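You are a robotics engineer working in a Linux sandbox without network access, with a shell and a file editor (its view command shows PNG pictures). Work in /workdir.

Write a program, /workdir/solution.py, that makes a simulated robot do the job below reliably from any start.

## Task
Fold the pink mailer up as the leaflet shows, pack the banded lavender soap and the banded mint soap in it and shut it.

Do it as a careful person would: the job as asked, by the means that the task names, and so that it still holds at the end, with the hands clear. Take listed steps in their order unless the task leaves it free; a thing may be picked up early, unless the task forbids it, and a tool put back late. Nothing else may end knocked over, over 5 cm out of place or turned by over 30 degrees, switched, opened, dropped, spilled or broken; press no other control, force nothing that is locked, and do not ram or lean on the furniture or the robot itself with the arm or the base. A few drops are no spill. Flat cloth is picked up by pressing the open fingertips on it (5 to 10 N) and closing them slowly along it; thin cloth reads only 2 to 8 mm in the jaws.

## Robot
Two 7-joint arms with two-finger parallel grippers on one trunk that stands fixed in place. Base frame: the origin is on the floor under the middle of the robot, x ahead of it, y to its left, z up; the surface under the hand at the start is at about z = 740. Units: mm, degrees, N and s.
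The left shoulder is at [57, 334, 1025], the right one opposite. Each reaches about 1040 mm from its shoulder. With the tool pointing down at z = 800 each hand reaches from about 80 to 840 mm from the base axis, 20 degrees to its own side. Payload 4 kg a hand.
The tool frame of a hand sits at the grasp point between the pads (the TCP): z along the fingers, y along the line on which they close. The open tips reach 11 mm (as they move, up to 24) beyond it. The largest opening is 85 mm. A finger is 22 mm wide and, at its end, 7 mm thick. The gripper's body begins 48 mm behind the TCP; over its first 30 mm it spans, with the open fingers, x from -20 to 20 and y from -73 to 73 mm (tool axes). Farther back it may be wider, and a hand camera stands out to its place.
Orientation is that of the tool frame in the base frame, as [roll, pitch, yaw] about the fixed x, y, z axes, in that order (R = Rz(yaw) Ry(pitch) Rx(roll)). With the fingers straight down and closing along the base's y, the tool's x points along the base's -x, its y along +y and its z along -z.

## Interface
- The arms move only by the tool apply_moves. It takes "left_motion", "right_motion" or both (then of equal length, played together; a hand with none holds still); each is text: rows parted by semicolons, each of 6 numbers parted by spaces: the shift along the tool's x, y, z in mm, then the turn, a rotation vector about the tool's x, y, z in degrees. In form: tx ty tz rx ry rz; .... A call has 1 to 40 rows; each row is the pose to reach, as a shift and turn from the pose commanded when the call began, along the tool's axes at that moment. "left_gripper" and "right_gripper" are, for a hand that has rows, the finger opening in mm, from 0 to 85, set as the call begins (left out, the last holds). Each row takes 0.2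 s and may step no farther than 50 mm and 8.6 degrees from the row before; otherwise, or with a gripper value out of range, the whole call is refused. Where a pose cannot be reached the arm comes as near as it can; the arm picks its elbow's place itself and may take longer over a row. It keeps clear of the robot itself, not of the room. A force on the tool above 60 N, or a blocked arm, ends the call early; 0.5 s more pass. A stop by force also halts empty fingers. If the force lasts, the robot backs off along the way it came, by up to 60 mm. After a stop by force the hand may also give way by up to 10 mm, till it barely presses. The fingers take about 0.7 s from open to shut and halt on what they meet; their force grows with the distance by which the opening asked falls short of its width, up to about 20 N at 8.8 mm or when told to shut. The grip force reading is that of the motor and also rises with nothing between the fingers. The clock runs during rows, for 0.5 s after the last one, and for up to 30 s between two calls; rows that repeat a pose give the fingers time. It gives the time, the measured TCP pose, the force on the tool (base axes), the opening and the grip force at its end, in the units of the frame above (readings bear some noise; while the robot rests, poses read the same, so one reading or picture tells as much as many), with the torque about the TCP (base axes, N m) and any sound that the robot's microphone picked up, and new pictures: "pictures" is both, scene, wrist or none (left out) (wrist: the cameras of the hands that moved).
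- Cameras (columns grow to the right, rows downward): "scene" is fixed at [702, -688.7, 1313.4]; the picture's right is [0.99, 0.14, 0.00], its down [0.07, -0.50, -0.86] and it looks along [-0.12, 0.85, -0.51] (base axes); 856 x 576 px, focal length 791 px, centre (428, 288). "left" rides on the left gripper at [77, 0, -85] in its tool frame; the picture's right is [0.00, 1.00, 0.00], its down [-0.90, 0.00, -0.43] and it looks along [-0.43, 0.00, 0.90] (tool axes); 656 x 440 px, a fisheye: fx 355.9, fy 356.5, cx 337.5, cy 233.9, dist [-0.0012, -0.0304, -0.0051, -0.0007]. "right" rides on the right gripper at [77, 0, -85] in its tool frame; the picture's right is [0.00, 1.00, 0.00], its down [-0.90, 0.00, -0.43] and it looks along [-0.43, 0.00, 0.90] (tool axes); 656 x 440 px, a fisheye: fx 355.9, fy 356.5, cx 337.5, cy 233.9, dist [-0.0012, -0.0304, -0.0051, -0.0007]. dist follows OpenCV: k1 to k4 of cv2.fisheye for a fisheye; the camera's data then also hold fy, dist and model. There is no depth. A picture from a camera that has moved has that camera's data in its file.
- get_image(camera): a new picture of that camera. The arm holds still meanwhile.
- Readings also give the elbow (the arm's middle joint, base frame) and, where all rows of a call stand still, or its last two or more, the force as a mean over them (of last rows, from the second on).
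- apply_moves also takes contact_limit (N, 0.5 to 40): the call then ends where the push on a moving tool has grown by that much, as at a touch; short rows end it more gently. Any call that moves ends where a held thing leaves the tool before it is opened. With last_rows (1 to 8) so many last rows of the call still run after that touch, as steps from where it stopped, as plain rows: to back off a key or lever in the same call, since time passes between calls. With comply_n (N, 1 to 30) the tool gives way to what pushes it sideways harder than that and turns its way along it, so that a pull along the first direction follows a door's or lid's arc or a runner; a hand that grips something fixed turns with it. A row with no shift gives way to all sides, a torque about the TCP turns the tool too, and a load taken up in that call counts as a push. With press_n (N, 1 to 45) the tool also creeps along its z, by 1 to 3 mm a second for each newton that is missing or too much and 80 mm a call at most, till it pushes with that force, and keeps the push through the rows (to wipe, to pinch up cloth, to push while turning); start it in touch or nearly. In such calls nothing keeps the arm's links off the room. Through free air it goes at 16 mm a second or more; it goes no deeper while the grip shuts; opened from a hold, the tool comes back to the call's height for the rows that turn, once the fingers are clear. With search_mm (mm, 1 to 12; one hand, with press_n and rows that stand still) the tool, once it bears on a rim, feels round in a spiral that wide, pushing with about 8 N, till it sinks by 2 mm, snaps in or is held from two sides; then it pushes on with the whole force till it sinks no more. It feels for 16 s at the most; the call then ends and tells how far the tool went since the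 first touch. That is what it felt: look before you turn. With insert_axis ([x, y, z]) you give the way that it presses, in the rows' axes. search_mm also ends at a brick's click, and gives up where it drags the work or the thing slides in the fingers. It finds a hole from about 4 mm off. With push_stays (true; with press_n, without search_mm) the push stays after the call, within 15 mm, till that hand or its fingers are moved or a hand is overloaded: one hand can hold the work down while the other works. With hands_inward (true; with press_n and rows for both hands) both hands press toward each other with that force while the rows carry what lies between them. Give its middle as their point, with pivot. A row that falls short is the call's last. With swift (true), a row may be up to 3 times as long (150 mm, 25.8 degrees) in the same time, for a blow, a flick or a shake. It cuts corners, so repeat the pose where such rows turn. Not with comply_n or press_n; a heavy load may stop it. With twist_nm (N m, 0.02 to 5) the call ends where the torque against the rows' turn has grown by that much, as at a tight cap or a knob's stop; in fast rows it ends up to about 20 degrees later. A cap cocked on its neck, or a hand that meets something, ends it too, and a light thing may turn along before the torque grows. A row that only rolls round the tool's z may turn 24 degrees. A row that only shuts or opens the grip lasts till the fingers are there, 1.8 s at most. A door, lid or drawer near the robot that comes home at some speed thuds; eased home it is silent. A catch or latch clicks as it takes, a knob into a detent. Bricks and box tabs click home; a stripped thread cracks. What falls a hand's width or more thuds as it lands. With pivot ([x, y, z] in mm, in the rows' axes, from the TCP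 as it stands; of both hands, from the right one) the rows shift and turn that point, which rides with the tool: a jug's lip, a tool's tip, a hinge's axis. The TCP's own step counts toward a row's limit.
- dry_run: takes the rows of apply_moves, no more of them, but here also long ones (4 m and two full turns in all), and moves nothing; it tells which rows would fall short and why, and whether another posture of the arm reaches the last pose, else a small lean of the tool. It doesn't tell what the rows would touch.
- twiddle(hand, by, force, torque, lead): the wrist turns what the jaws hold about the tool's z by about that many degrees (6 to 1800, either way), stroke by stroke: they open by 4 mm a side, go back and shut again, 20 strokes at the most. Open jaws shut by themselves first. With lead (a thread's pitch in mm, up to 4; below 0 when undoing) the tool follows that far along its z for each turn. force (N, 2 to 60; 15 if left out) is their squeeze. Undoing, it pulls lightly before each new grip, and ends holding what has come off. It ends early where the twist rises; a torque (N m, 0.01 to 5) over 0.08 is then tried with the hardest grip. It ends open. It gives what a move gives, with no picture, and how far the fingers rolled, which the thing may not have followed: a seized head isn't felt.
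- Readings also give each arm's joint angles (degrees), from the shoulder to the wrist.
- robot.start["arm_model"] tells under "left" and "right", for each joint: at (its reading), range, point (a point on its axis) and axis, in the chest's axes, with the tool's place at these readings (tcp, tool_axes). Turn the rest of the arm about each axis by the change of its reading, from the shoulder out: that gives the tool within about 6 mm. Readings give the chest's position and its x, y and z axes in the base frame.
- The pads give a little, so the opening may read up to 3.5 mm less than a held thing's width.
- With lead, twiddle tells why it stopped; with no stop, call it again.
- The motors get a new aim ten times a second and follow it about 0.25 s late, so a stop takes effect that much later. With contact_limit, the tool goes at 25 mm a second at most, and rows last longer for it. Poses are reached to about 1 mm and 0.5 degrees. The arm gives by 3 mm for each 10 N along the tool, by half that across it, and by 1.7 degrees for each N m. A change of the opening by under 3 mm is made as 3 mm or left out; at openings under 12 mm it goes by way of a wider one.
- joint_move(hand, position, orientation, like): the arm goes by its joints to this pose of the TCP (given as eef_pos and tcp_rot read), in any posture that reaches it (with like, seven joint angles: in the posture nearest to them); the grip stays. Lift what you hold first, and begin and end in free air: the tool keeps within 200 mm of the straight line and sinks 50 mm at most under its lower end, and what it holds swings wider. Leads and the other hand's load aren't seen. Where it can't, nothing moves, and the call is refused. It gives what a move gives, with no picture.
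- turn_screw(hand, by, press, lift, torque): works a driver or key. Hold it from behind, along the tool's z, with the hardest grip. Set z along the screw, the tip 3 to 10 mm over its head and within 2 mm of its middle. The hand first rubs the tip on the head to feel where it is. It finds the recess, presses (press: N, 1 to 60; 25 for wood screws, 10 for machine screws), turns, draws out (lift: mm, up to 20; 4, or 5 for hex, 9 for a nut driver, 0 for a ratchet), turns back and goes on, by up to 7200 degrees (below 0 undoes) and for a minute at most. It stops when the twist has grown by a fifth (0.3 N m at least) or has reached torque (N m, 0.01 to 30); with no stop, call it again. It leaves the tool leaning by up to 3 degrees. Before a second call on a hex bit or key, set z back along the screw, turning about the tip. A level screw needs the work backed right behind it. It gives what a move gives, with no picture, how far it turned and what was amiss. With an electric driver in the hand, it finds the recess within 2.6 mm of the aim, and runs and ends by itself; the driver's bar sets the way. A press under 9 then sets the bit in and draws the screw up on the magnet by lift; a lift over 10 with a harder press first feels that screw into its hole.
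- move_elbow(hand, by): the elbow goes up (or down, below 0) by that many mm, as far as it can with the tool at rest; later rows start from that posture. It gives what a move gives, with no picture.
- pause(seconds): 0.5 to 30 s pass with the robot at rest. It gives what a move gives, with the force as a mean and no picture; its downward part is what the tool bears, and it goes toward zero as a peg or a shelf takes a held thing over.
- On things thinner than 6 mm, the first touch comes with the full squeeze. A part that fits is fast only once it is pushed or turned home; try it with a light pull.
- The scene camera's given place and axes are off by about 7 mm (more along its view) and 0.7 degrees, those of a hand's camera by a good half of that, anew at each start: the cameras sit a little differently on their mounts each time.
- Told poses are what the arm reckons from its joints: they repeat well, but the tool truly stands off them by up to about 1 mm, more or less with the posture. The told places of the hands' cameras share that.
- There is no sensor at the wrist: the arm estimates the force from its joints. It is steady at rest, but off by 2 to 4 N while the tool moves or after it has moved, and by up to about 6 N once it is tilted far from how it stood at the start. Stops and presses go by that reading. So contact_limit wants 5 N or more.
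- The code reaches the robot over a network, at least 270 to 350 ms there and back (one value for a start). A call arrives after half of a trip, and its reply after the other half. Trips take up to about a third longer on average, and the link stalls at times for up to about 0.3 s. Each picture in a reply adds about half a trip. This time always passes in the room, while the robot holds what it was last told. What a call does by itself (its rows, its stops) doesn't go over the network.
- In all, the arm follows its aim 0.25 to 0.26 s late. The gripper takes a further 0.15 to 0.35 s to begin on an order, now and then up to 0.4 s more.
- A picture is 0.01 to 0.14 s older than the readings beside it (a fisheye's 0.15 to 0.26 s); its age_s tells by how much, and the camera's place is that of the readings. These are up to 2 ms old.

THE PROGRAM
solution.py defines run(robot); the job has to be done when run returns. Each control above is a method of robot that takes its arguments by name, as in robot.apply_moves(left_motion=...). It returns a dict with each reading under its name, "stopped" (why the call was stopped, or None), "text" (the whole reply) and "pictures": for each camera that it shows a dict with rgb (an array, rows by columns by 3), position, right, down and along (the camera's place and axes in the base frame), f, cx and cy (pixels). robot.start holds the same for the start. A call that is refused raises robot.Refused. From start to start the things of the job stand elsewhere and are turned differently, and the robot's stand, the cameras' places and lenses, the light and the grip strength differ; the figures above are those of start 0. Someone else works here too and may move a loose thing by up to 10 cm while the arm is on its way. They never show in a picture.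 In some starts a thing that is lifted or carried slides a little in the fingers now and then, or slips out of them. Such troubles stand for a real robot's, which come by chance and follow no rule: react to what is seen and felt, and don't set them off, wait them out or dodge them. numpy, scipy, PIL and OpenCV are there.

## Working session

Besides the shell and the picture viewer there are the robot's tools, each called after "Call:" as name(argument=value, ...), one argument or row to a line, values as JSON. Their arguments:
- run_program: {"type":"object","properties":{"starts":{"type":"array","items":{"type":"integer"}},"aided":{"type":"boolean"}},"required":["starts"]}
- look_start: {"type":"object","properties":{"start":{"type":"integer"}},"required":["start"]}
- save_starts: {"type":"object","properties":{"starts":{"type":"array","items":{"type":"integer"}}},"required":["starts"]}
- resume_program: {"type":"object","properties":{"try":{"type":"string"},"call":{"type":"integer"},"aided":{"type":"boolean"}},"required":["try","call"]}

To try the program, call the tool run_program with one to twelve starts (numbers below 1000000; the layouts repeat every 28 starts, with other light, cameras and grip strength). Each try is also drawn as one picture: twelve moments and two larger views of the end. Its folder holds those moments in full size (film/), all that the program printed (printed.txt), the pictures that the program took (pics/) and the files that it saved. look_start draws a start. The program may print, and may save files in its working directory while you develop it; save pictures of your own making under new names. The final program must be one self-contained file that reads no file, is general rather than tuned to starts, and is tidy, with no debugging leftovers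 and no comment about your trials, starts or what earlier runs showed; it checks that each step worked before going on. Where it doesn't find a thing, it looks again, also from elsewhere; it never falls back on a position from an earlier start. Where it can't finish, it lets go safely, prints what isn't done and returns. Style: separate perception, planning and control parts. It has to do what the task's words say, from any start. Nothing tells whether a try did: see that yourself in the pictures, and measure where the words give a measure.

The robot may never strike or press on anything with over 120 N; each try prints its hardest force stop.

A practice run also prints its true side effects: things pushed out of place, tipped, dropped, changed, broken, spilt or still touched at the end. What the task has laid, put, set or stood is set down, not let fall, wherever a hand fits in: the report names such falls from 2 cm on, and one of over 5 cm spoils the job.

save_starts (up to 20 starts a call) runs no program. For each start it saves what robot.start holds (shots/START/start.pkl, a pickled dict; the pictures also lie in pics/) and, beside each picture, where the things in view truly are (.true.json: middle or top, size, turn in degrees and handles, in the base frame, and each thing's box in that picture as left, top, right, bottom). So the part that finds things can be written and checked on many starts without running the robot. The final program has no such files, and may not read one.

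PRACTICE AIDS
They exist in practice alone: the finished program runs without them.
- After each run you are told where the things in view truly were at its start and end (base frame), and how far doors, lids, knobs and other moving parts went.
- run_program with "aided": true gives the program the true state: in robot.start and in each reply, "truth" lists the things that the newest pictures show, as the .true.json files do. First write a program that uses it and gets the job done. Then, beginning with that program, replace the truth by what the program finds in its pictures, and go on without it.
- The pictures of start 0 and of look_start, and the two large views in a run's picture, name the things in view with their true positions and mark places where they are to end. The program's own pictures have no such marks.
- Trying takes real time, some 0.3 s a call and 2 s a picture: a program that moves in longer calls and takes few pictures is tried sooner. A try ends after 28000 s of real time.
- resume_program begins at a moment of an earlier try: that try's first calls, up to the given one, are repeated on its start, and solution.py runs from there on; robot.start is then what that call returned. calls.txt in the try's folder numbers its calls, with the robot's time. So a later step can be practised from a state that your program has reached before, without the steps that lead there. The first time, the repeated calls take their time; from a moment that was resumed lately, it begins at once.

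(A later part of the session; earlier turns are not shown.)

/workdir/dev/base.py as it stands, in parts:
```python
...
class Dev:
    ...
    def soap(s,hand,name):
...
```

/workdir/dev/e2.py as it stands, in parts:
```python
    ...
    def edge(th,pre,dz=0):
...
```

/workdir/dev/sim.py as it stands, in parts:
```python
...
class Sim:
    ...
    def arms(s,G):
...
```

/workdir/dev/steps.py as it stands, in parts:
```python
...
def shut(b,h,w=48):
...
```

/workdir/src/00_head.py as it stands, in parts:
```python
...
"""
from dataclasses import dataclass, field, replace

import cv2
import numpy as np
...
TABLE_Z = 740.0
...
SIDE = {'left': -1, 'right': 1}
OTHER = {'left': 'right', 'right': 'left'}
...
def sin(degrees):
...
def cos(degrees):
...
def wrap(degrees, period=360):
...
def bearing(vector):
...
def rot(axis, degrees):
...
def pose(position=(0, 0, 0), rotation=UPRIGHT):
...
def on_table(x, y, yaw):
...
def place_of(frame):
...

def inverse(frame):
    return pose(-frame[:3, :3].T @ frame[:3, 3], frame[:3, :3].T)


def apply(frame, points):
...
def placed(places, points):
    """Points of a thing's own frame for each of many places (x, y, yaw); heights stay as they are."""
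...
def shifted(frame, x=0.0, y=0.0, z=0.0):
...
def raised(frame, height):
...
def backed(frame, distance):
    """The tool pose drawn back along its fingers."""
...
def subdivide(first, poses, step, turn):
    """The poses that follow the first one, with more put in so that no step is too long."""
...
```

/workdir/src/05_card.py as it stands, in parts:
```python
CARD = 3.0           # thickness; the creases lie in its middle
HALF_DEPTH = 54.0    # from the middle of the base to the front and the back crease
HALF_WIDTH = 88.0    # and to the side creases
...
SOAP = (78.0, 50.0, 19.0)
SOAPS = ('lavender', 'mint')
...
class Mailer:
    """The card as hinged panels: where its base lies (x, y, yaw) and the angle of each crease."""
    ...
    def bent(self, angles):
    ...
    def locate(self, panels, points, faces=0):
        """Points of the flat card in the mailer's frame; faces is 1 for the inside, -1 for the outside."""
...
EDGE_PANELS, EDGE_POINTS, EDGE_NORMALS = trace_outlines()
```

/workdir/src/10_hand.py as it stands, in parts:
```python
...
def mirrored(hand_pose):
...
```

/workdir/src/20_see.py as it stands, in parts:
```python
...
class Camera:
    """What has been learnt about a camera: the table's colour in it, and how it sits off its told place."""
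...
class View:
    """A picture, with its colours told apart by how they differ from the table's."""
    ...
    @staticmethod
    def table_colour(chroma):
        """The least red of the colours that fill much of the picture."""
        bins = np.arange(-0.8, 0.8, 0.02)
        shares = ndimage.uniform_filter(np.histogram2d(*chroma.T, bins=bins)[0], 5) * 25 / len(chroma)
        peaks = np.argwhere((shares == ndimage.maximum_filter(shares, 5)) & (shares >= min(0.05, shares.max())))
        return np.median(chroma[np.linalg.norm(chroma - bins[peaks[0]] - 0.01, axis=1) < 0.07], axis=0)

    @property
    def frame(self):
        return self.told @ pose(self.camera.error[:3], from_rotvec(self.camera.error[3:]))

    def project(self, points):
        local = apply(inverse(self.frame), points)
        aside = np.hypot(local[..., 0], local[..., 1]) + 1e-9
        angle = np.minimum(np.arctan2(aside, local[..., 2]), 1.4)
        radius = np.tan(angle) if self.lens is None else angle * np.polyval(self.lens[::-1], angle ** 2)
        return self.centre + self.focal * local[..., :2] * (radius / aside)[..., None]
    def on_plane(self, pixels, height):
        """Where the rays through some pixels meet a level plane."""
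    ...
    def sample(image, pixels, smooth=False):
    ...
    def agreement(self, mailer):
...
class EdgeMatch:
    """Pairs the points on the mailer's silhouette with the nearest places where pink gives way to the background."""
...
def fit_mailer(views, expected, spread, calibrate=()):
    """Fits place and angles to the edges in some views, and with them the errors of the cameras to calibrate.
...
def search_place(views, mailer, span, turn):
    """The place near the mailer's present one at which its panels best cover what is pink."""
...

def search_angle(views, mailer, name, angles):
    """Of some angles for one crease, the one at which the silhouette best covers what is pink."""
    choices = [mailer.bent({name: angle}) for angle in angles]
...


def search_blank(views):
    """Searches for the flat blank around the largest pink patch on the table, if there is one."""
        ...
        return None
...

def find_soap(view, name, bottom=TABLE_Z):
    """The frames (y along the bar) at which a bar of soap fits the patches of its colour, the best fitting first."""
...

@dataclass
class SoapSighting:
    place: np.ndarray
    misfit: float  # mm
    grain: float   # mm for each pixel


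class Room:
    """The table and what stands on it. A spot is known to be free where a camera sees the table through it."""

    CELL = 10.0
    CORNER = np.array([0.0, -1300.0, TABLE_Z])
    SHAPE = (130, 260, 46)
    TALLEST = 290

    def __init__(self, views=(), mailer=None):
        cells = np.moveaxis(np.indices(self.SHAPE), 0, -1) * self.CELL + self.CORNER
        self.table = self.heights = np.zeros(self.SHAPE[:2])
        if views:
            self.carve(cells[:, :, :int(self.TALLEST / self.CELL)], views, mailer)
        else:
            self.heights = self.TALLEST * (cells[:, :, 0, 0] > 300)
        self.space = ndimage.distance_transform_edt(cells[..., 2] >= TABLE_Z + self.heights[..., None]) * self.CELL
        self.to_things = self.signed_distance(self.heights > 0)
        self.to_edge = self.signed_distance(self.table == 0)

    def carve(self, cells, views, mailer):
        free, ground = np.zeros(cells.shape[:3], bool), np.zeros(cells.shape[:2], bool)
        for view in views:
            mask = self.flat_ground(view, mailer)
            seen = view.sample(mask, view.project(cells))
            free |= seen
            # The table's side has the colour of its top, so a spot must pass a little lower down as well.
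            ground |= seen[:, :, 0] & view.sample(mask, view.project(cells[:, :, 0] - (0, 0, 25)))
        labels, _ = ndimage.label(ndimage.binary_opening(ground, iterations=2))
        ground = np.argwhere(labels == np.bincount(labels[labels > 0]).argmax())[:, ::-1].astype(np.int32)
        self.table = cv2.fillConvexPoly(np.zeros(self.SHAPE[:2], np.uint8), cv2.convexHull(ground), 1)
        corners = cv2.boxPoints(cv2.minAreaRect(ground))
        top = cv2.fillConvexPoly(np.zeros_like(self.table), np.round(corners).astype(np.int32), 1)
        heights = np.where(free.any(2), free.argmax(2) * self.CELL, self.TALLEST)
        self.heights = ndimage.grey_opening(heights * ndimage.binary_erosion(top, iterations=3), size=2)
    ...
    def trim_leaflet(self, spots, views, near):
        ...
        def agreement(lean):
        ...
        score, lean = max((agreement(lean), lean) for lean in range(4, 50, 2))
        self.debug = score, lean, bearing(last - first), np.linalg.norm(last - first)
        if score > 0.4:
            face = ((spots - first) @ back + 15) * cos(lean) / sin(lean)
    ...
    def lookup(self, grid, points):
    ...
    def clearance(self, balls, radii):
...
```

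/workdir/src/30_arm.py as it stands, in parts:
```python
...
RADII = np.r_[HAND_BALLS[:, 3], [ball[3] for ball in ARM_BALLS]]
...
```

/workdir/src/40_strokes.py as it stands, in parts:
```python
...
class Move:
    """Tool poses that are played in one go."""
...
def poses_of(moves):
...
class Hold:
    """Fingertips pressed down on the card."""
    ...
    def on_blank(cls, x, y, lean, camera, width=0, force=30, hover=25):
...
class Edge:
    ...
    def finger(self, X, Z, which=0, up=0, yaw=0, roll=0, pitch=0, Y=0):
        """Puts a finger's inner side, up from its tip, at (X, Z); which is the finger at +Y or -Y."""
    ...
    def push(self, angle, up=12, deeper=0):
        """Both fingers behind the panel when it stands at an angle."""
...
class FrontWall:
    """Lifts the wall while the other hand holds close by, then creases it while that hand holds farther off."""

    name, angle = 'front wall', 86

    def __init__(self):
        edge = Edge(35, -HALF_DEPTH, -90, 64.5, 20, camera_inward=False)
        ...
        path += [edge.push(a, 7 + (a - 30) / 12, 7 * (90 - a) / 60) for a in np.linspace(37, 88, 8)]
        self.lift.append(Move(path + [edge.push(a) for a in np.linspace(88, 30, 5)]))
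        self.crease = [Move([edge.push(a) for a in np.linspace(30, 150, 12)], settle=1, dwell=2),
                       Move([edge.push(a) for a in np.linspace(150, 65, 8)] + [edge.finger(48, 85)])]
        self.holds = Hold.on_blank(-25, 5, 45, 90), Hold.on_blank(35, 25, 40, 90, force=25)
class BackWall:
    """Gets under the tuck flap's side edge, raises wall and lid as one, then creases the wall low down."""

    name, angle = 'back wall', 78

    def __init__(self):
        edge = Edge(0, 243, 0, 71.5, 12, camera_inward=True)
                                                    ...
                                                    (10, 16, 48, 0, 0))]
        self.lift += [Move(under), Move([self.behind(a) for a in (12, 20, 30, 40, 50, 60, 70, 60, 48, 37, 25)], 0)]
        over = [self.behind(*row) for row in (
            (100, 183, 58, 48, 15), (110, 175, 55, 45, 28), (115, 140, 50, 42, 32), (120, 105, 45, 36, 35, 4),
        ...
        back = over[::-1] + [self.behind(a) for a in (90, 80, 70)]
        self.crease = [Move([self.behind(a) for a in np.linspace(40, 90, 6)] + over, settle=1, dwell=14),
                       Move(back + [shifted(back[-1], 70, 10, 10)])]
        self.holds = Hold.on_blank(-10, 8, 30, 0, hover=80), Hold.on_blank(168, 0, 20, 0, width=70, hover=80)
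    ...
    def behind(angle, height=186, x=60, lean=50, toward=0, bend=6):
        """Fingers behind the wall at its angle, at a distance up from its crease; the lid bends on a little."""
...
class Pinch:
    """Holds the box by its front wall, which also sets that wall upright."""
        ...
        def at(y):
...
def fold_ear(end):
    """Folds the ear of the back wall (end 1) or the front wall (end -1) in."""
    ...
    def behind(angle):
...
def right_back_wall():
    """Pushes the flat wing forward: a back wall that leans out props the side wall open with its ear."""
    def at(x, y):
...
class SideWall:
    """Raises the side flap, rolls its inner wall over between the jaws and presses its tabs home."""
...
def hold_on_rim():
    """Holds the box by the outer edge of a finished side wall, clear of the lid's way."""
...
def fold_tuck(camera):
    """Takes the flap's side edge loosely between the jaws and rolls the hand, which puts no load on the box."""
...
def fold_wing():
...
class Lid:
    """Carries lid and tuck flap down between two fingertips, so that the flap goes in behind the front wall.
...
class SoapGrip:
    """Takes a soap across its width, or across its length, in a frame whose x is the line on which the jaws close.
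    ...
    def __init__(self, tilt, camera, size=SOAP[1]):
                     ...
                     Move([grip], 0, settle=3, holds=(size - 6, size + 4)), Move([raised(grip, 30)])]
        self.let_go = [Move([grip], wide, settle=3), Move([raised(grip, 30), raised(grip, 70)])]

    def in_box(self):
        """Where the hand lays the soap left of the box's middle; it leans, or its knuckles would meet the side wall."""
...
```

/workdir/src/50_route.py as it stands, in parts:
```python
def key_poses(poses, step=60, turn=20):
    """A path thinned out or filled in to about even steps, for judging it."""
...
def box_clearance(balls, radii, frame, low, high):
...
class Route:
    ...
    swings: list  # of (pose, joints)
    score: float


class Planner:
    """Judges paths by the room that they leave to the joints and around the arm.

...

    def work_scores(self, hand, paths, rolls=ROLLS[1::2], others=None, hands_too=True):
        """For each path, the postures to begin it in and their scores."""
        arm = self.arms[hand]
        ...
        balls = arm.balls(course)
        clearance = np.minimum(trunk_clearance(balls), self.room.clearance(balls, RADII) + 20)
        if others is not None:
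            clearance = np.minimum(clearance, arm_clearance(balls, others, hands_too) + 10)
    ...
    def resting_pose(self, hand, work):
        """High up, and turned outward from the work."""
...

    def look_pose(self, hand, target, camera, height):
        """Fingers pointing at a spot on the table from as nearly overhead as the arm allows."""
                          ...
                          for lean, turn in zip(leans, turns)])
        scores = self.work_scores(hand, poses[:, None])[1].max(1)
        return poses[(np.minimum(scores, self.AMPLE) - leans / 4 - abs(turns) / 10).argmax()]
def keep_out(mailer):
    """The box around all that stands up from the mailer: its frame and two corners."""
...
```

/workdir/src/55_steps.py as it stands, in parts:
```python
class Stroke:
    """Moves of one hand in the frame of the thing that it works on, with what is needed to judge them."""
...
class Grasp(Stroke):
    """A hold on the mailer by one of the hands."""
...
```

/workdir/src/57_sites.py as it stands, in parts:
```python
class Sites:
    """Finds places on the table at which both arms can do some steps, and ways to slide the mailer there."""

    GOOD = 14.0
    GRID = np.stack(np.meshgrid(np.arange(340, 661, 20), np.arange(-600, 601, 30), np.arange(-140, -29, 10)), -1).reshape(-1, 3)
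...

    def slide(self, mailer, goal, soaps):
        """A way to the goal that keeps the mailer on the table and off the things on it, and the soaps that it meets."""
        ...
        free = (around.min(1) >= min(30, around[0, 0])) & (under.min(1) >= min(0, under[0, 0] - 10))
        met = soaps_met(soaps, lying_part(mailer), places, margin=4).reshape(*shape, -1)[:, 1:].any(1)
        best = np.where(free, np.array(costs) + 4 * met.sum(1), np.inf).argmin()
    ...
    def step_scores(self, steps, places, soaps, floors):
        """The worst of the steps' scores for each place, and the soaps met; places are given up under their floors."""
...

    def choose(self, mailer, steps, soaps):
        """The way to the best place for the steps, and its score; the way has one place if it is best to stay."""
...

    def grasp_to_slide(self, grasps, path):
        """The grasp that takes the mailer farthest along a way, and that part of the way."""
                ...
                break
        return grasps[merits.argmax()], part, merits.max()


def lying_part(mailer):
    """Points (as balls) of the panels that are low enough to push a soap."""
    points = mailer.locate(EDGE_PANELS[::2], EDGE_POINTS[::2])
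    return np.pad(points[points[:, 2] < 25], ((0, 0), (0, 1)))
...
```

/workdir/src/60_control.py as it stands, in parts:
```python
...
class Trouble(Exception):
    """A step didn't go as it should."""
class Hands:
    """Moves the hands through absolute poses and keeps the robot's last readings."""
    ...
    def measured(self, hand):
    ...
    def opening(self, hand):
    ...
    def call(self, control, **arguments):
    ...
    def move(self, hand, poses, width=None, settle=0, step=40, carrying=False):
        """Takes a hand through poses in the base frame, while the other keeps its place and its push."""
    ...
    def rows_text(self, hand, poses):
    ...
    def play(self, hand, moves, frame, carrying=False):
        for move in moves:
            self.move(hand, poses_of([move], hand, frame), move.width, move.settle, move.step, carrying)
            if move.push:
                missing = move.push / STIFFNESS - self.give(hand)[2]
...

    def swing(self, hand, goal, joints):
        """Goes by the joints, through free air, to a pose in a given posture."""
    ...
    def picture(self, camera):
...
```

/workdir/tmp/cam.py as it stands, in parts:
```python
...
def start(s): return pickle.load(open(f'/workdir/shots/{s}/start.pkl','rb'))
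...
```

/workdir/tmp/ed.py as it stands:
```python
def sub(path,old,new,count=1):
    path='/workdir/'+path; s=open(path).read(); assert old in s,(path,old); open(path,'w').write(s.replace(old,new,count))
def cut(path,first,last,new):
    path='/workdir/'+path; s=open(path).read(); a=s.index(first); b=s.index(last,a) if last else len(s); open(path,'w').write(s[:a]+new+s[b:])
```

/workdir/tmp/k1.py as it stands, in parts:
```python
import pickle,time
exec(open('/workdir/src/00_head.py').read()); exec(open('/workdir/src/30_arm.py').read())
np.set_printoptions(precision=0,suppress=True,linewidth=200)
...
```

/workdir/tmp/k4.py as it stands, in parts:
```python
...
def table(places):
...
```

View /workdir/tmp/a.png

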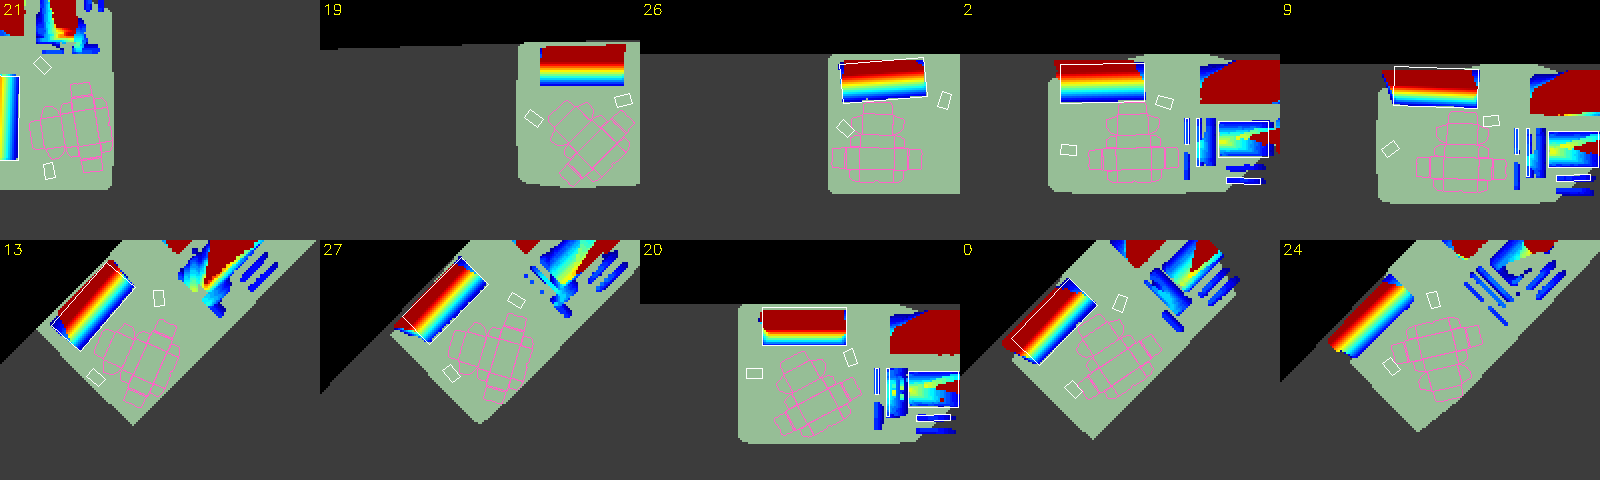

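```bash
cd /workdir && python3 - <<'E'
exec(open('/workdir/tmp/ed.py').read())
p='src/20_see.py'
sub(p,"        self.debug = score, lean, bearing(last - first), np.linalg.norm(last - first)\n","")
sub(p,'''@dataclass
class SoapSighting:''','''def locate_soap(views, name, room, near=None):
    """The place on the table that most views give for a soap, or None."""
    sightings = [sighting for view in views for sighting in find_soap(view, name)
                 if room.lookup(room.to_edge, sighting.place) > 0
                 and (near is None or np.linalg.norm(sighting.place[:2] - near[:2]) < 200)]

    def doubt(one):
        return one.misfit * one.grain / sum(np.linalg.norm(one.place[:2] - other.place[:2]) < 25 for other in sightings) ** 2

    return min(sightings, key=doubt).place if sightings else None


def soap_in_box(view, name, mailer):
    """Where in the mailer's frame a soap shows inside the box, or None."""
    pixels = np.argwhere(view.soaps[name])[:, ::-1]
    points = apply(inverse(mailer.frame), view.on_plane(pixels, TABLE_Z + CARD + SOAP[2]))[:, :2]
    points = points[(abs(points) < (HALF_WIDTH - 4, HALF_DEPTH + 2)).all(1)]
    area = len(points) * (np.linalg.norm(view.frame[:3, 3] - mailer.frame[:3, 3]) / view.focal[0]) ** 2
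    return np.median(points, axis=0) if area > 350 else None


@dataclass
class SoapSighting:''')
cut(p,"def search_blank","def find_soap",'''def find_mailer(views, expected, spread, crease=None, calibrate=()):
    """The mailer as the views show it, where it was expected or near there, or None; a crease may have any angle."""
    for moved in (False, True):
        mailer = search_place(views, expected, 140, 40) if moved else expected
        if crease:
            mailer = search_angle(views, mailer, crease)
        mailer, hits, misses = fit_mailer(views, mailer, spread, calibrate)
        if hits > 50 and misses < hits / 6:
            return mailer
    return None


def find_blank(views, calibrate):
    """Searches for the flat blank around the largest pink patches on the table."""
    cells = np.stack(np.meshgrid(np.arange(100, 1200, 8.0), np.arange(-1100, 1100, 8.0), [TABLE_Z + CARD]), -1)[:, :, 0]
    pink = sum(view.sample(view.vote, view.project(cells)) for view in views) > 0
    labels, _ = ndimage.label(ndimage.binary_opening(pink, iterations=2))
    sizes = np.bincount(labels.ravel())[1:]
    for label in np.argsort(-sizes)[:min(3, (sizes > 300).sum())] + 1:
        x, y, _ = cells[labels == label].mean(0)
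        blank = search_place(views, Mailer((x, y, 0)), 160, 180)
        blank, hits, misses = fit_mailer(views, blank, blank.spread(), calibrate)
        if hits > 150 and misses < hits / 6:
            return blank
    return None


''')
cut(p,"def search_angle","def find_mailer",'''def search_angle(views, mailer, crease):
    """The angle of one crease at which the silhouette best covers what is pink; in doubt it stays."""
    choices = [mailer.bent({crease: angle}) for angle in [mailer[crease], *range(0, 125, 6)]]
    votes = [sum(view.agreement(choice) for view in views) for choice in choices]
    return choices[np.argmax(votes)] if max(votes) > votes[0] + 40 else mailer


''')
sub('src/05_card.py','''    @property
    def frame(self):''','''    def spread(self):
        """By how much each angle may change unseen: hardly at a flat crease, more at a bent one."""
        return np.where(self.angles > 15, 4.0, 1.0) * (np.arange(len(self.NAMES)) > 0) + 1e-3

    @property
    def frame(self):''')
p='src/40_strokes.py'
sub(p,'''    name, angle = 'front wall', 86

''','')
sub(p,'''    name, angle = 'back wall', 78

''','')
sub(p,'''        self.lift.append(Move(path + [edge.push(a) for a in np.linspace(88, 30, 5)]))
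        self.crease = [Move([edge.push(a) for a in np.linspace(30, 150, 12)], settle=1, dwell=2),
''','''        self.lift.append(Move(path + [edge.push(a) for a in np.linspace(88, 30, 5)] + [edge.finger(66, 70)]))
        self.crease = [Move([edge.finger(68, 70), edge.finger(68, 20)], edge.width),
                       Move([edge.push(a) for a in np.linspace(30, 150, 12)], settle=1, dwell=2),
''')
sub(p,'''        self.lift += [Move(under), Move([self.behind(a) for a in (12, 20, 30, 40, 50, 60, 70, 60, 48, 37, 25)], 0)]
''','''        beside = shifted(self.behind(20), 90)
        self.lift += [Move(under), Move([self.behind(a) for a in (12, 20, 30, 40, 50, 60, 70, 60, 48, 37, 25)] + [beside], 0)]
''')
sub(p,'''        self.crease = [Move([self.behind(a) for a in np.linspace(40, 90, 6)] + over, settle=1, dwell=14),
''','''        self.crease = [Move([beside], 0), Move([self.behind(a) for a in np.linspace(20, 90, 8)] + over, settle=1, dwell=14),
''')
sub(p,"        self.let_go = [Move([grip], wide, settle=3), Move([raised(grip, 30), raised(grip, 70)])]\n","")
p='src/50_route.py'
sub(p,"others=None, hands_too=True):\n        \"\"\"For each path","others=None, hands_too=True, box=None):\n        \"\"\"For each path")
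sub(p,"self.room.clearance(balls, RADII) + 20)\n","self.room.clearance(balls, RADII) + 10)\n        if box:\n            clearance = np.minimum(clearance, box_clearance(balls, RADII, *box) + 20)\n")
sub(p,"def look_pose(self, hand, target, camera, height):","def look_pose(self, hand, target, camera, height, others=None):")
sub(p,"self.work_scores(hand, poses[:, None])[1].max(1)","self.work_scores(hand, poses[:, None], others=others)[1].max(1)")
cut('src/55_steps.py','@dataclass\nclass Step',None,'''@dataclass
class Step:
    """A fold, with the ways to make it: each a grasp, or None, and the other hand's stroke."""
    crease: str
    ways: list
    angle: float         # at which the crease should come to rest
    least: float         # and the least that will do
    camera: float = -90  # bearing, in the mailer's frame, from which that is best seen
    along: dict = field(default_factory=dict)  # other creases that are set with it

    def is_done(self, mailer):
        return mailer[self.crease] >= self.least

    def result(self, mailer):
        return mailer.bent({**self.along, self.crease: self.angle})


class Recipe:
    """The steps of the leaflet in their order, the grasps to slide the mailer by, and the grips for a soap."""

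    def __init__(self):
        def way(grasps, hand, moves):
            return grasps[OTHER[hand]], Stroke(hand, moves)

        def either(hold, moves):
            return [(Grasp(OTHER[hand], hold), Stroke(hand, moves)) for hand in HANDS]

        pinch = {hand: Grasp(hand, Pinch()) for hand in HANDS}
        rim = {hand: Grasp(hand, hold_on_rim()) for hand in HANDS}
        front, back, side = FrontWall(), BackWall(), SideWall()
        self.walls = [Step('front wall', either(front.holds[0], front.lift), 42, 25),
                      Step('front wall', either(front.holds[1], front.crease), 86, 68),
                      Step('back wall', either(back.holds[0], back.lift), 33, 22),
                      Step('back wall', either(back.holds[1], back.crease), 76, 62)]
        self.walls += [Step(f'{hand} {name} ear', [way(pinch, hand, fold_ear(end))], 82, 55, -90 * end)
                       for hand in ('right', 'left') for name, end in (('back', 1), ('front', -1))]
        self.walls.append(Step('back wall', [way(pinch, 'left', right_back_wall())], 85, 74))
        self.walls += [Step(f'{hand} outer wall', [way(grasps, hand, side.moves)], 90, 82,
                            along={f'{hand} wall top': 92, f'{hand} inner wall': 88, f'{hand} front ear': 90,
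                                   f'{hand} back ear': 90, 'front wall': 89, 'back wall': 88})
                       for hand, grasps in (('left', pinch), ('right', rim))]
        self.lid = [Step('tuck flap', [way(rim, hand, fold_tuck(camera)) for hand in HANDS for camera in (0, 180)], 56, 40)]
        self.lid += [Step(f'{hand} wing', [way(rim, hand, fold_wing())], 102, 80) for hand in ('right', 'left')]
        self.lid.append(Step('lid', [(None, Stroke(hand, Lid(camera, tilt).moves))
                                     for hand in HANDS for camera in (180, 0) for tilt in (30, 12)], 90, 84,
                             along={'tuck flap': 88, 'left wing': 90, 'right wing': 90}))
        self.pinches = list(pinch.values())
        self.presses = [Grasp(hand, Hold.on_blank(120, 0, lean, camera, 85, force=16), side)
                        for lean in (0, 25, -25) for hand in HANDS for side in SIDE for camera in (0, 180)]
        self.packing_grips = [SoapGrip(8, -90), SoapGrip(20, 90)]
        self.fetching_grips = [SoapGrip(tilt, 90, size) for size in SOAP[1::-1] for tilt in (0, 20, 35, 50)]
''')
p='src/57_sites.py'
cut(p,"    GOOD = 14.0","    def slide",'''    GOOD, FAIR = 14.0, 8.0
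    GRID = np.stack(np.meshgrid(np.arange(340, 661, 20), np.arange(-600, 601, 30), np.arange(-140, -29, 10)), -1).reshape(-1, 3)
    BASE = np.array([(x * HALF_WIDTH, y * HALF_DEPTH, 0) for x in (-1, 1) for y in (-1, 1)])

    def __init__(self, planner):
        self.planner, self.room = planner, planner.room
        self.known = {}

    def support(self, points, places):
        return self.room.lookup(self.room.to_edge, placed(places, points)).min(-1)

    def around(self, mailer, places):
        """Room between the mailer's panels and the things on the table."""
        points = placed(places, mailer.locate(EDGE_PANELS[::4], EDGE_POINTS[::4])) + (0, 0, TABLE_Z)
        return self.room.lookup(self.room.space, points).min(-1)

    def stroke_scores(self, stroke, places):
        known = self.known.setdefault(stroke, {})
        new = [place for place in map(tuple, places) if place not in known]
        if new:
            frames = np.array([on_table(*place) for place in new])
            scores = self.planner.work_scores(stroke.hand, frames[:, None] @ stroke.path)[1].max(1)
            if isinstance(stroke, Grasp):
                scores = np.minimum(scores, self.support(stroke.feet, new))
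            known.update(zip(new, scores))
        return np.array([known[place] for place in map(tuple, places)])

    def way_scores(self, way, places, soaps):
        scores = np.min([self.stroke_scores(stroke, places) for stroke in way if stroke], axis=0)
        return scores, soaps_met(soaps, spread_over(places, low_parts(way)))

    def best_way(self, step, mailer, soaps, grasp):
        """The best way to do a step where the mailer is, keeping to the present grasp if there is little in it."""
        def merit(way):
            (score,), (met,) = self.way_scores(way, [mailer.place], soaps)
            return min(score, self.GOOD + 4) - 4 * met.sum() + 3 * (way[0] is grasp)

        return max(step.ways, key=merit)

''')
sub(p,"soaps_met(soaps, lying_part(mailer), places, margin=4)","soaps_met(soaps, spread_over(places, lying_parts(mailer)), margin=4)")
cut(p,"    def choose","    def grasp_to_slide",'''    def choose(self, mailer, steps, soaps, least):
        """The way to the best place for some steps, which is a single place if it is best to stay, or None."""
        places = np.vstack([mailer.place, self.GRID[self.support(self.BASE, self.GRID) > -10]])
        change = places - mailer.place
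        costs = 2.5 + np.linalg.norm(change[:, :2], axis=1) / 100 + abs(wrap(change[:, 2])) / 60
        around = self.around(mailer, places) - 20
        costs[0], around[0] = 0, np.inf
        limits = np.minimum(self.GOOD, np.minimum(self.support(self.BASE, places) / 2 + 6, around))
        order = np.array([i for i in np.argsort(costs - limits) if limits[i] > least], int)
        best, best_merit = None, -np.inf
        for batch in np.split(order, np.arange(60, len(order), 60)):
            batch = batch[limits[batch] - costs[batch] > best_merit]
            scores, met = self.step_scores(steps, places[batch], soaps, np.maximum(least, best_merit + costs[batch]))
            merits = np.where(scores > least, np.minimum(scores, limits[batch]) - costs[batch] - 2 * met.sum(1), -np.inf)
            for i in np.argsort(-merits):
                if merits[i] <= best_merit:
                    break
                path, swept = self.slide(mailer, places[batch[i]], soaps) if batch[i] else (places[:1], met[i])
                if path is not None and merits[i] - 2 * (swept & ~met[i]).sum() > best_merit:
                    best, best_merit = path, merits[i] - 2 * (swept & ~met[i]).sum()
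        return best

    def next_place(self, mailer, steps, soaps, together):
        """Stays if the first few steps can be done here; else gives the way to where as many as possible can."""
        here = mailer.place[None]
        score = self.step_scores(steps[:together], here, soaps, -np.inf)[0][0]
        if min(score, self.support(self.BASE, here)[0] / 2 + 8) > self.FAIR - 1:
            return here
        for count, least in [(n, self.FAIR) for n in range(len(steps), together - 1, -1)] + [(together, 4), (together, 0)]:
            path = self.choose(mailer, steps[:count], soaps, least)
            if path is not None:
                return path
        return here

''')
cut(p,"\n\ndef lying_part",None,'''
    def soap_score(self, hand, poses, mailer):
        path = key_poses([raised(poses[0], 20)] + poses, 90, 28)
        return min(self.GOOD, self.planner.work_scores(hand, path[None], box=keep_out(mailer))[1].max())

    def pick(self, soap, grips, mailer, halves=()):
        """The best hand, grip and frame to take a soap by, with its score and, of some halves of the box, the one to lay it in."""
        choices = []
        for hand in HANDS:
            for rank, grip in enumerate(grips):
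                laid = {half: grip.in_box(half, mailer.frame) for half in halves}
                limits = {half: self.planner.work_scores(hand, np.array([[raised(p, 200), raised(p, 100), p]]))[1].max()
                          for half, p in laid.items()} or {None: self.GOOD}
                half = max(limits, key=lambda half: min(limits[half], self.GOOD) + (half != hand))
                for turn in (0, 180):
                    frame = grip.frame(soap, turn)
                    score = min(limits[half], self.soap_score(hand, [frame @ p for p in poses_of(grip.hover + grip.take)], mailer))
                    choices.append((score - rank * 0.8, Pick(hand, grip, turn, half, score)))
        return max(choices, key=lambda choice: choice[0])[1]

    def spot_aside(self, pick, soap, mailer, balls, other_soaps):
        """A frame within easy reach in which a soap can be set down out of the way of some balls, or None."""
        shoulder = self.planner.arms[pick.hand].shoulder[:2]
        spots = np.stack(np.meshgrid(np.arange(200, 800, 20.0), np.arange(-1000, 1000, 20.0)), -1).reshape(-1, 2)
        reach = np.linalg.norm(spots - shoulder, axis=1)
        spots = spots[(reach > 330) & (reach < 690) & (self.room.lookup(self.room.to_edge, spots) > 50)
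                      & (self.room.lookup(self.room.to_things, spots) > 65)]
        balls = np.vstack([balls] + [(x, y, 0, 55) for x, y, _ in other_soaps])
        gaps = np.array([(np.linalg.norm(balls[:, :2] - spot, axis=1) - balls[:, 3]).min() for spot in spots])
        costs = np.linalg.norm(spots - soap[:2], axis=1) / 4 - np.minimum(gaps, 130)
        for i in [i for i in np.argsort(costs) if gaps[i] > 58][:120:2]:
            frame = on_table(*spots[i], bearing(spots[i] - shoulder) - 90)
            if self.soap_score(pick.hand, [frame @ p for p in poses_of(pick.grip.hover + pick.grip.take)], mailer) > self.FAIR:
                return frame
        return None


@dataclass
class Pick:
    hand: str
    grip: SoapGrip
    turn: float
    half: str
    score: float


def low_parts(way):
    return np.vstack([stroke.low for stroke in way if stroke])


def lying_parts(mailer):
    """Points (as balls) of the panels that are low enough to push a soap."""
    points = mailer.locate(EDGE_PANELS[::2], EDGE_POINTS[::2])
    return np.pad(points[points[:, 2] < 25], ((0, 0), (0, 1)))


def spread_over(places, balls):
    """Balls of the mailer's frame for each of some places."""
    return np.dstack([placed(places, balls[:, :3]), np.tile(balls[:, 3], (len(places), 1))])


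def soaps_met(soaps, balls, margin=8):
    """For each set of balls, which of the soaps it comes near."""
    met = np.zeros((len(balls), len(soaps)), bool)
    half = np.array([SOAP[1], SOAP[0], 2 * SOAP[2]]) / 2
    for i, (x, y, yaw) in enumerate(soaps if balls.size else ()):
        met[:, i] = box_clearance(balls[..., :3], balls[..., 3], pose((x, y, 0), rot('z', yaw)), -half, half) < margin
    return met
''')
cut('src/40_strokes.py','    def in_box',None,'''    def frame(self, soap, turn):
        return on_table(soap[0], soap[1], soap[2] + turn + 90 * (self.size != SOAP[1]))

    def in_box(self, half, box):
        """Where the hand lays the soap; it leans toward the middle, or its knuckles would meet the side wall."""
        laid = pose((-12, self.tilt / 5, CARD), rot('y', 18)) @ pose((-self.size / 2, 0, 0)) @ self.grip
        return box @ (laid if half == 'left' else mirrored(laid))
''')
p='src/60_control.py'
sub(p,"            self.move(hand, poses_of([move], hand, frame), move.width, move.settle, move.step, carrying)\n",
'''            self.move(hand, [frame @ p for p in move.poses], move.width, move.settle, move.step, carrying)
            if move.holds and not move.holds[0] <= self.opening(hand) <= move.holds[1]:
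                raise Trouble(f'the {hand} jaws stopped at {self.opening(hand):.0f} mm')
''')
sub(p,"    def swing(self",'''    def lower(self, hand, goal):
        """Goes down to a pose, or till what the hand carries touches; gives the height that is left."""
        for _ in range(2):
            rows = subdivide(self.commanded[hand], [goal], 5, 8)
            self.commanded[hand] = goal
            stopped = self.call('apply_moves', contact_limit=8, **{hand + '_motion': self.rows_text(hand, rows)})
            self.aim[hand] = self.commanded[hand]
            left = self.measured(hand)[2, 3] - goal[2, 3]
            if not stopped or left < 5:
                break
        return left

    def swing(self''')
E
cat > src/65_pilot.py <<'E'


class Pilot:
    """Takes the hands from one piece of work to the next, and keeps track of the mailer and the soaps."""

    def __init__(self, robot):
        self.start, self.hands = robot.start, Hands(robot)
        self.cameras = {name: Camera(name) for name in ('scene',) + HANDS}
        self.planner = Planner(robot.start, Room())
        self.mailer = Mailer((500, 0, -90))
        self.soaps = {}  # places of the soaps that lie on the table
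        self.grasp = self.grasp_place = None

    def view(self, camera):
        return View(self.hands.picture(camera), self.cameras[camera])

    def holds(self, hand):
        return self.grasp is not None and self.grasp.hand == hand

    def travel(self, hand, poses, carrying=False, make_room=True):
        """Brings a hand over the first of some poses, in a posture that suits them all."""
        hands, other = self.hands, OTHER[hand]

        def plan():
            return self.planner.route(hand, hands.joints(hand), hands.aim[hand], poses, hands.joints(other),
                                      self.holds(other), self.mailer)

        route = plan()
        if route.score < 12 and make_room and not self.holds(other) and self.rest(other, make_room=False):
            route = plan()
        if route.score < -25:
            raise Trouble(f'the {hand} arm has no free way')
        if route.rise[2, 3] > hands.aim[hand][2, 3] + 1:
            hands.move(hand, [route.rise], step=45, carrying=carrying)
        for goal, joints in route.swings:
            hands.swing(hand, goal, joints)

    def rest(self, hand, make_room=True):
        """Takes a hand out of the way; tells whether it had to move."""
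        goal = self.planner.resting_pose(hand, self.mailer.place)
        moves = np.linalg.norm(goal[:3, 3] - self.hands.aim[hand][:3, 3]) > 60
        if moves:
            self.travel(hand, [goal], make_room=make_room)
        return moves

    def perform(self, stroke, frame, then=()):
        self.travel(stroke.hand, [frame @ p for p in poses_of(stroke.moves)] + list(then))
        self.hands.play(stroke.hand, stroke.moves, frame)

    def take(self, grasp, then=()):
        self.perform(grasp, self.mailer.frame, then)
        self.grasp, self.grasp_place = grasp, self.mailer.place

    def release(self):
        grasp, self.grasp = self.grasp, None
        if grasp:
            self.hands.play(grasp.hand, grasp.release, on_table(*self.grasp_place))

    def view_from_above(self, hand, target, camera, height=340):
        other = OTHER[hand]
        others = self.planner.arms[other].balls(self.hands.joints(other)) if self.holds(other) else None
        self.travel(hand, [self.planner.look_pose(hand, target, camera, height, others)])
        if self.hands.width[hand] < 60:
            self.hands.move(hand, [self.hands.aim[hand]], 85)
        return self.view(hand)

    def look(self, hand, camera=-90, crease=None):
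        """Brings the mailer's place and angles, and the soaps' places, up to date; gives the hand's view."""
        for turn in (0, 90, -90):
            middle = self.mailer.locate(EDGE_PANELS, EDGE_POINTS).mean(0) * (0, 0.7, 0) + (20 * SIDE[hand], 0, 0)
            views = [self.view_from_above(hand, apply(self.mailer.frame, middle)[:2], self.mailer.place[2] + camera + turn),
                     self.view('scene')]
            mailer = find_mailer(views, self.mailer, self.mailer.spread(), crease)
            if mailer:
                self.mailer = mailer
                for name, place in self.soaps.items():
                    seen = locate_soap(views, name, self.planner.room, place)
                    self.soaps[name] = place if seen is None else seen
                return views[0]
        raise Trouble("the mailer doesn't look as it should")

    def survey(self):
        """Finds the blank, then views it from all round to calibrate the cameras and to map the table."""
        cameras = list(self.cameras.values())
        views = [View(picture, self.cameras[name]) for name, picture in self.start['pictures'].items()]
        for hand in HANDS:
            self.hands.move(hand, [raised(self.hands.aim[hand], TABLE_Z + 370 - self.hands.aim[hand][2, 3])], step=45)
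        for hand, y in (('left', 250), ('right', -250), ('left', 550), ('right', -550)):
            blank = find_blank(views, cameras)
            if blank:
                self.mailer = blank
                views = self.view_all_round()
                blank = find_blank(views, cameras)
                if blank and all(EdgeMatch(view, blank, 3).misses < 40 for view in views):
                    self.mailer = blank
                    self.planner.room = Room(views, blank)
                    found = {name: locate_soap(views, name, self.planner.room) for name in SOAPS}
                    self.soaps = {name: place for name, place in found.items() if place is not None}
                    return
            for camera in cameras:
                camera.error = np.zeros(6)
            views = [self.view_from_above(hand, np.array([500, y]), 0, 380), self.view('scene')]
        raise Trouble("the flat mailer wasn't found")

    def view_all_round(self):
        middle = apply(self.mailer.frame, (0, 60, 0))[:2]
        ahead, views = bearing(middle), []
        self.rest('right')
        for hand in HANDS:
            for distance, way, camera in ((0, 0, 180), (170, 0, 0), (150, 90, 90)):
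                way = ahead - SIDE[hand] * way
                target = middle + distance * np.array([cos(way), sin(way)])
                views.append(self.view_from_above(hand, target, ahead - SIDE[hand] * camera, 380))
            self.rest(hand)
        return views + [self.view('scene')]

    def search_soap(self, name):
        """Looks for a soap where it was last seen, and then all round the mailer."""
        last = self.soaps.pop(name, None)
        middle = self.mailer.place[:2]
        targets = [] if last is None else [last[:2]]
        for target in targets + [middle + shift for shift in ((0, 230), (0, -230), (220, 0))]:
            hand = min(HANDS, key=lambda hand: np.linalg.norm(target - self.planner.arms[hand].shoulder[:2]))
            views = [self.view_from_above(hand, target, bearing(target), 360), self.view('scene')]
            place = locate_soap(views, name, self.planner.room)
            if place is not None:
                self.soaps[name] = place
                return
        raise Trouble(f"the {name} soap wasn't found")

    def come_free(self):
        """After a trouble: opens the jaws a little and draws the hands back the way that they point."""
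        for hand in HANDS:
            now = self.hands.measured(hand)
            if not self.holds(hand) and now[2, 3] < TABLE_Z + 250:
                self.hands.move(hand, [self.hands.aim[hand]], min(85, round(self.hands.opening(hand)) + 12), settle=2)
                self.hands.move(hand, [backed(now, 80)], step=20)
        self.release()
E
cat > src/70_job.py <<'E'


# ========================================================================================= the job


class Job(Pilot):
    TRIES = 4

    def __init__(self, robot):
        super().__init__(robot)
        self.recipe, self.sites = Recipe(), None
        self.packed = {}   # where each packed soap lies in the box
        self.carried = None

    def tasks(self):
        walls, lid = self.recipe.walls, self.recipe.lid
        yield 'finding the things', self.begin
        for i, step in enumerate(walls):
            yield f'folding the {step.crease}', partial(self.fold, step, walls[i:] + lid)
        for name in SOAPS:
            yield f'packing the {name} soap', partial(self.pack, name)
        for i, step in enumerate(lid):
            yield f'folding the {step.crease}', partial(self.fold, step, lid[i:], len(lid) - i)
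        yield 'taking the hands away', self.stand_back

    def run(self):
        tasks = list(self.tasks())
        for done, (name, task) in enumerate(tasks):
            if not self.persist(name, task):
                self.persist('taking the hands away', self.stand_back)
                print('Not done:', ', '.join(dict.fromkeys(name for name, _ in tasks[done:-1])))
                return
        print('The mailer is folded, packed and shut.')

    def persist(self, name, task):
        for attempt in range(self.TRIES):
            try:
                if attempt:
                    self.put_down_safely()
                    self.come_free()
                task(again=attempt > 0)
                return True
            except Trouble as trouble:
                print(f'Trouble in {name}: {trouble}')
        return False

    def begin(self, again):
        self.survey()
        self.sites = Sites(self.planner)
        for name in set(SOAPS) - set(self.soaps):
            self.search_soap(name)

    def stand_back(self, again):
        self.put_down_safely()
        self.release()
        for hand in HANDS:
            self.rest(hand)

    # ------------------------------------------------------------------------------------- folding

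    def fold(self, step, ahead, together=1, again=False):
        if again:
            self.check(step, step.ways[0][1].hand)
            if step.is_done(self.mailer):
                return
        for _ in range(4):
            self.find_room(ahead, together)
            place = self.mailer.place
            grasp, stroke = way = self.sites.best_way(step, self.mailer, list(self.soaps.values()), self.grasp)
            self.clear_away(spread_over([place], low_parts(way)))
            if grasp is None or grasp is not self.grasp or distance_between(self.grasp_place, place) > 4:
                self.release()
                if grasp:
                    self.take(grasp)
                self.look(stroke.hand)
            if distance_between(self.mailer.place, place) <= 4:
                break
        else:
            raise Trouble("the mailer doesn't stay where it is")
        self.perform(stroke, self.mailer.frame)
        self.mailer = step.result(self.mailer)
        self.check(step, stroke.hand)
        if not step.is_done(self.mailer):
            raise Trouble(f'it stands at {self.mailer[step.crease]:.0f} degrees')

    def check(self, step, hand):
        self.look(hand, step.camera, step.crease)

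    def find_room(self, steps, together):
        """Slides the mailer, if need be, to where the arms can do the next steps."""
        for _ in range(5):
            path = self.sites.next_place(self.mailer, steps, list(self.soaps.values()), together)
            if len(path) == 1:
                return
            grasps = self.recipe.pinches if self.mailer['front wall'] > 65 else self.recipe.presses
            grasp, path = self.sites.grasp_to_slide(grasps, path)
            swept = spread_over(path[1:], lying_parts(self.mailer))
            self.clear_away(np.hstack([swept.reshape(1, -1, 4), spread_over(path[:1], grasp.low)]), margin=4)
            self.release()
            poses = [on_table(*place) @ grasp.grip for place in path]
            self.take(grasp, poses)
            self.look(OTHER[grasp.hand])
            if distance_between(self.mailer.place, path[0]) < 10:
                self.rest(OTHER[grasp.hand], make_room=False)
                self.slide(grasp, poses, path[-1])
                self.look(OTHER[grasp.hand])
        raise Trouble('no place was reached at which the arms have room')

    def slide(self, grasp, poses, goal):
        pressing = inverse(on_table(*self.grasp_place)) @ self.hands.aim[grasp.hand]
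        try:
            self.hands.move(grasp.hand, poses + [on_table(*goal) @ pressing], step=16)
        finally:
            self.grasp_place = place_of(self.hands.aim[grasp.hand] @ inverse(pressing))
            self.mailer = self.mailer.at(self.grasp_place)

    # ------------------------------------------------------------------------------------- the soaps

    def clear_away(self, balls, margin=8):
        for name in list(self.soaps):
            if soaps_met([self.soaps[name]], balls, margin).any():
                self.release()
                self.set_aside(name, self.pick_up(name, self.recipe.fetching_grips), balls[0])

    def pack(self, name, again):
        if again:
            self.look_into_box(HANDS[0])
        while name not in self.packed:
            self.find_room(self.recipe.lid, len(self.recipe.lid))
            self.release()
            if again or name not in self.soaps:
                self.search_soap(name)
            halves = [half for half in SIDE if all(np.sign(x) != SIDE[half] for x, _ in self.packed.values())] or list(SIDE)
            if self.sites.pick(self.soaps[name], self.recipe.packing_grips, self.mailer, halves).score < 5:
                self.set_aside(name, self.pick_up(name, self.recipe.fetching_grips), np.zeros((0, 4)))
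            pick = self.pick_up(name, self.recipe.packing_grips, halves)
            self.put_down(pick, pick.grip.in_box(pick.half, self.mailer.frame), pick.grip.size + 8)
            self.look_into_box(pick.hand)
            if name not in self.packed:
                raise Trouble("it doesn't show in the box")

    def look_into_box(self, hand):
        view = self.look(hand)
        for name in SOAPS:
            spot = soap_in_box(view, name, self.mailer)
            if spot is not None:
                self.packed[name] = spot
                self.soaps.pop(name, None)

    def pick_up(self, name, grips, halves=()):
        """Goes over a soap, looks at it once more from there and takes it."""
        for _ in range(4):
            expected = self.soaps[name]
            pick = self.sites.pick(expected, grips, self.mailer, halves)
            if pick.score < 0:
                raise Trouble(f'the {name} soap is out of reach')
            hand, grip = pick.hand, pick.grip
            frame = grip.frame(expected, pick.turn)
            self.travel(hand, [frame @ p for p in poses_of(grip.hover + grip.take)])
            self.hands.play(hand, grip.hover, frame)
            seen = locate_soap([self.view(hand)], name, self.planner.room, expected)
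            if seen is None:
                self.search_soap(name)
                continue
            self.soaps[name] = seen = np.r_[seen[:2], expected[2] + wrap(seen[2] - expected[2], 180)]
            if distance_between(seen, expected) < 14:
                self.hands.play(hand, grip.take[:2], grip.frame(seen, pick.turn))
                self.carried = pick
                self.hands.play(hand, grip.take[2:], grip.frame(seen, pick.turn), carrying=True)
                return pick
        raise Trouble(f"the {name} soap doesn't stay where it is")

    def set_aside(self, name, pick, balls):
        """Sets the soap that a hand carries down within easy reach, clear of the mailer and of some balls."""
        balls = np.vstack([balls, spread_over([self.mailer.place], lying_parts(self.mailer))[0]])
        others = [place for other, place in self.soaps.items() if other != name]
        frame = self.sites.spot_aside(pick, self.soaps[name], self.mailer, balls, others)
        if frame is None:
            raise Trouble(f'there is no free spot for the {name} soap')
        self.put_down(pick, frame @ pick.grip.grip, min(85, pick.grip.size + 24))
        self.soaps[name] = place_of(frame) - (0, 0, 90 * (pick.grip.size != SOAP[1]))

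    def put_down(self, pick, laid, opening):
        hands, hand = self.hands, pick.hand
        self.travel(hand, [raised(laid, 85), laid], carrying=True)
        hands.move(hand, [raised(laid, 85)], carrying=True)
        self.check_grip()
        if hands.lower(hand, raised(laid, -2)) > SOAP[2] + 9:
            hands.move(hand, [raised(laid, 85)], carrying=True)
            raise Trouble('the soap met something on its way down')
        self.check_grip()
        self.carried = None
        hands.move(hand, [hands.aim[hand]], opening, settle=3)
        hands.move(hand, [backed(hands.aim[hand], 100)], step=25)

    def check_grip(self):
        if self.hands.opening(self.carried.hand) < SOAP[2] - 5:
            self.carried = None
            raise Trouble('the soap slipped out')

    def put_down_safely(self):
        """After a trouble: a soap that is still in the jaws goes back to the table."""
        pick = self.carried
        if pick and self.hands.opening(pick.hand) > SOAP[2] - 5:
            self.set_aside(pick.name, pick, np.zeros((0, 4)))
        self.carried = None


def run(robot):
    Job(robot).run()
E
python3 - <<'E'
exec(open('/workdir/tmp/ed.py').read())
sub('src/00_head.py','from dataclasses import dataclass, field, replace\n','from dataclasses import dataclass, field, replace\nfrom functools import partial\n')
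sub('src/00_head.py','def inverse(frame)','''def distance_between(place, other):
    """How far a point 100 mm from the middle moves at most, from one place (x, y, yaw) to another."""
    return np.linalg.norm(place[:2] - other[:2]) + 100 * abs(sin(wrap(place[2] - other[2]) / 2)) * 2


def inverse(frame)''')
sub('src/57_sites.py',"        return grasps[merits.argmax()], part, merits.max()","        return grasps[merits.argmax()], part")
sub('src/57_sites.py',"    score: float\n\n\ndef low_parts","    score: float\n    name: str = None\n\n\ndef low_parts")
sub('src/70_job.py',"                self.carried = pick\n","                self.carried, pick.name = pick, name\n")
E
cp -r src keep/src_038; cat src/*.py > tmp/all.py; python3 -m pyflakes tmp/all.py 2>&1 | head; wc -l tmp/all.py
```

```text
python3.13: No module named pyflakes
1924 tmp/all.py
```

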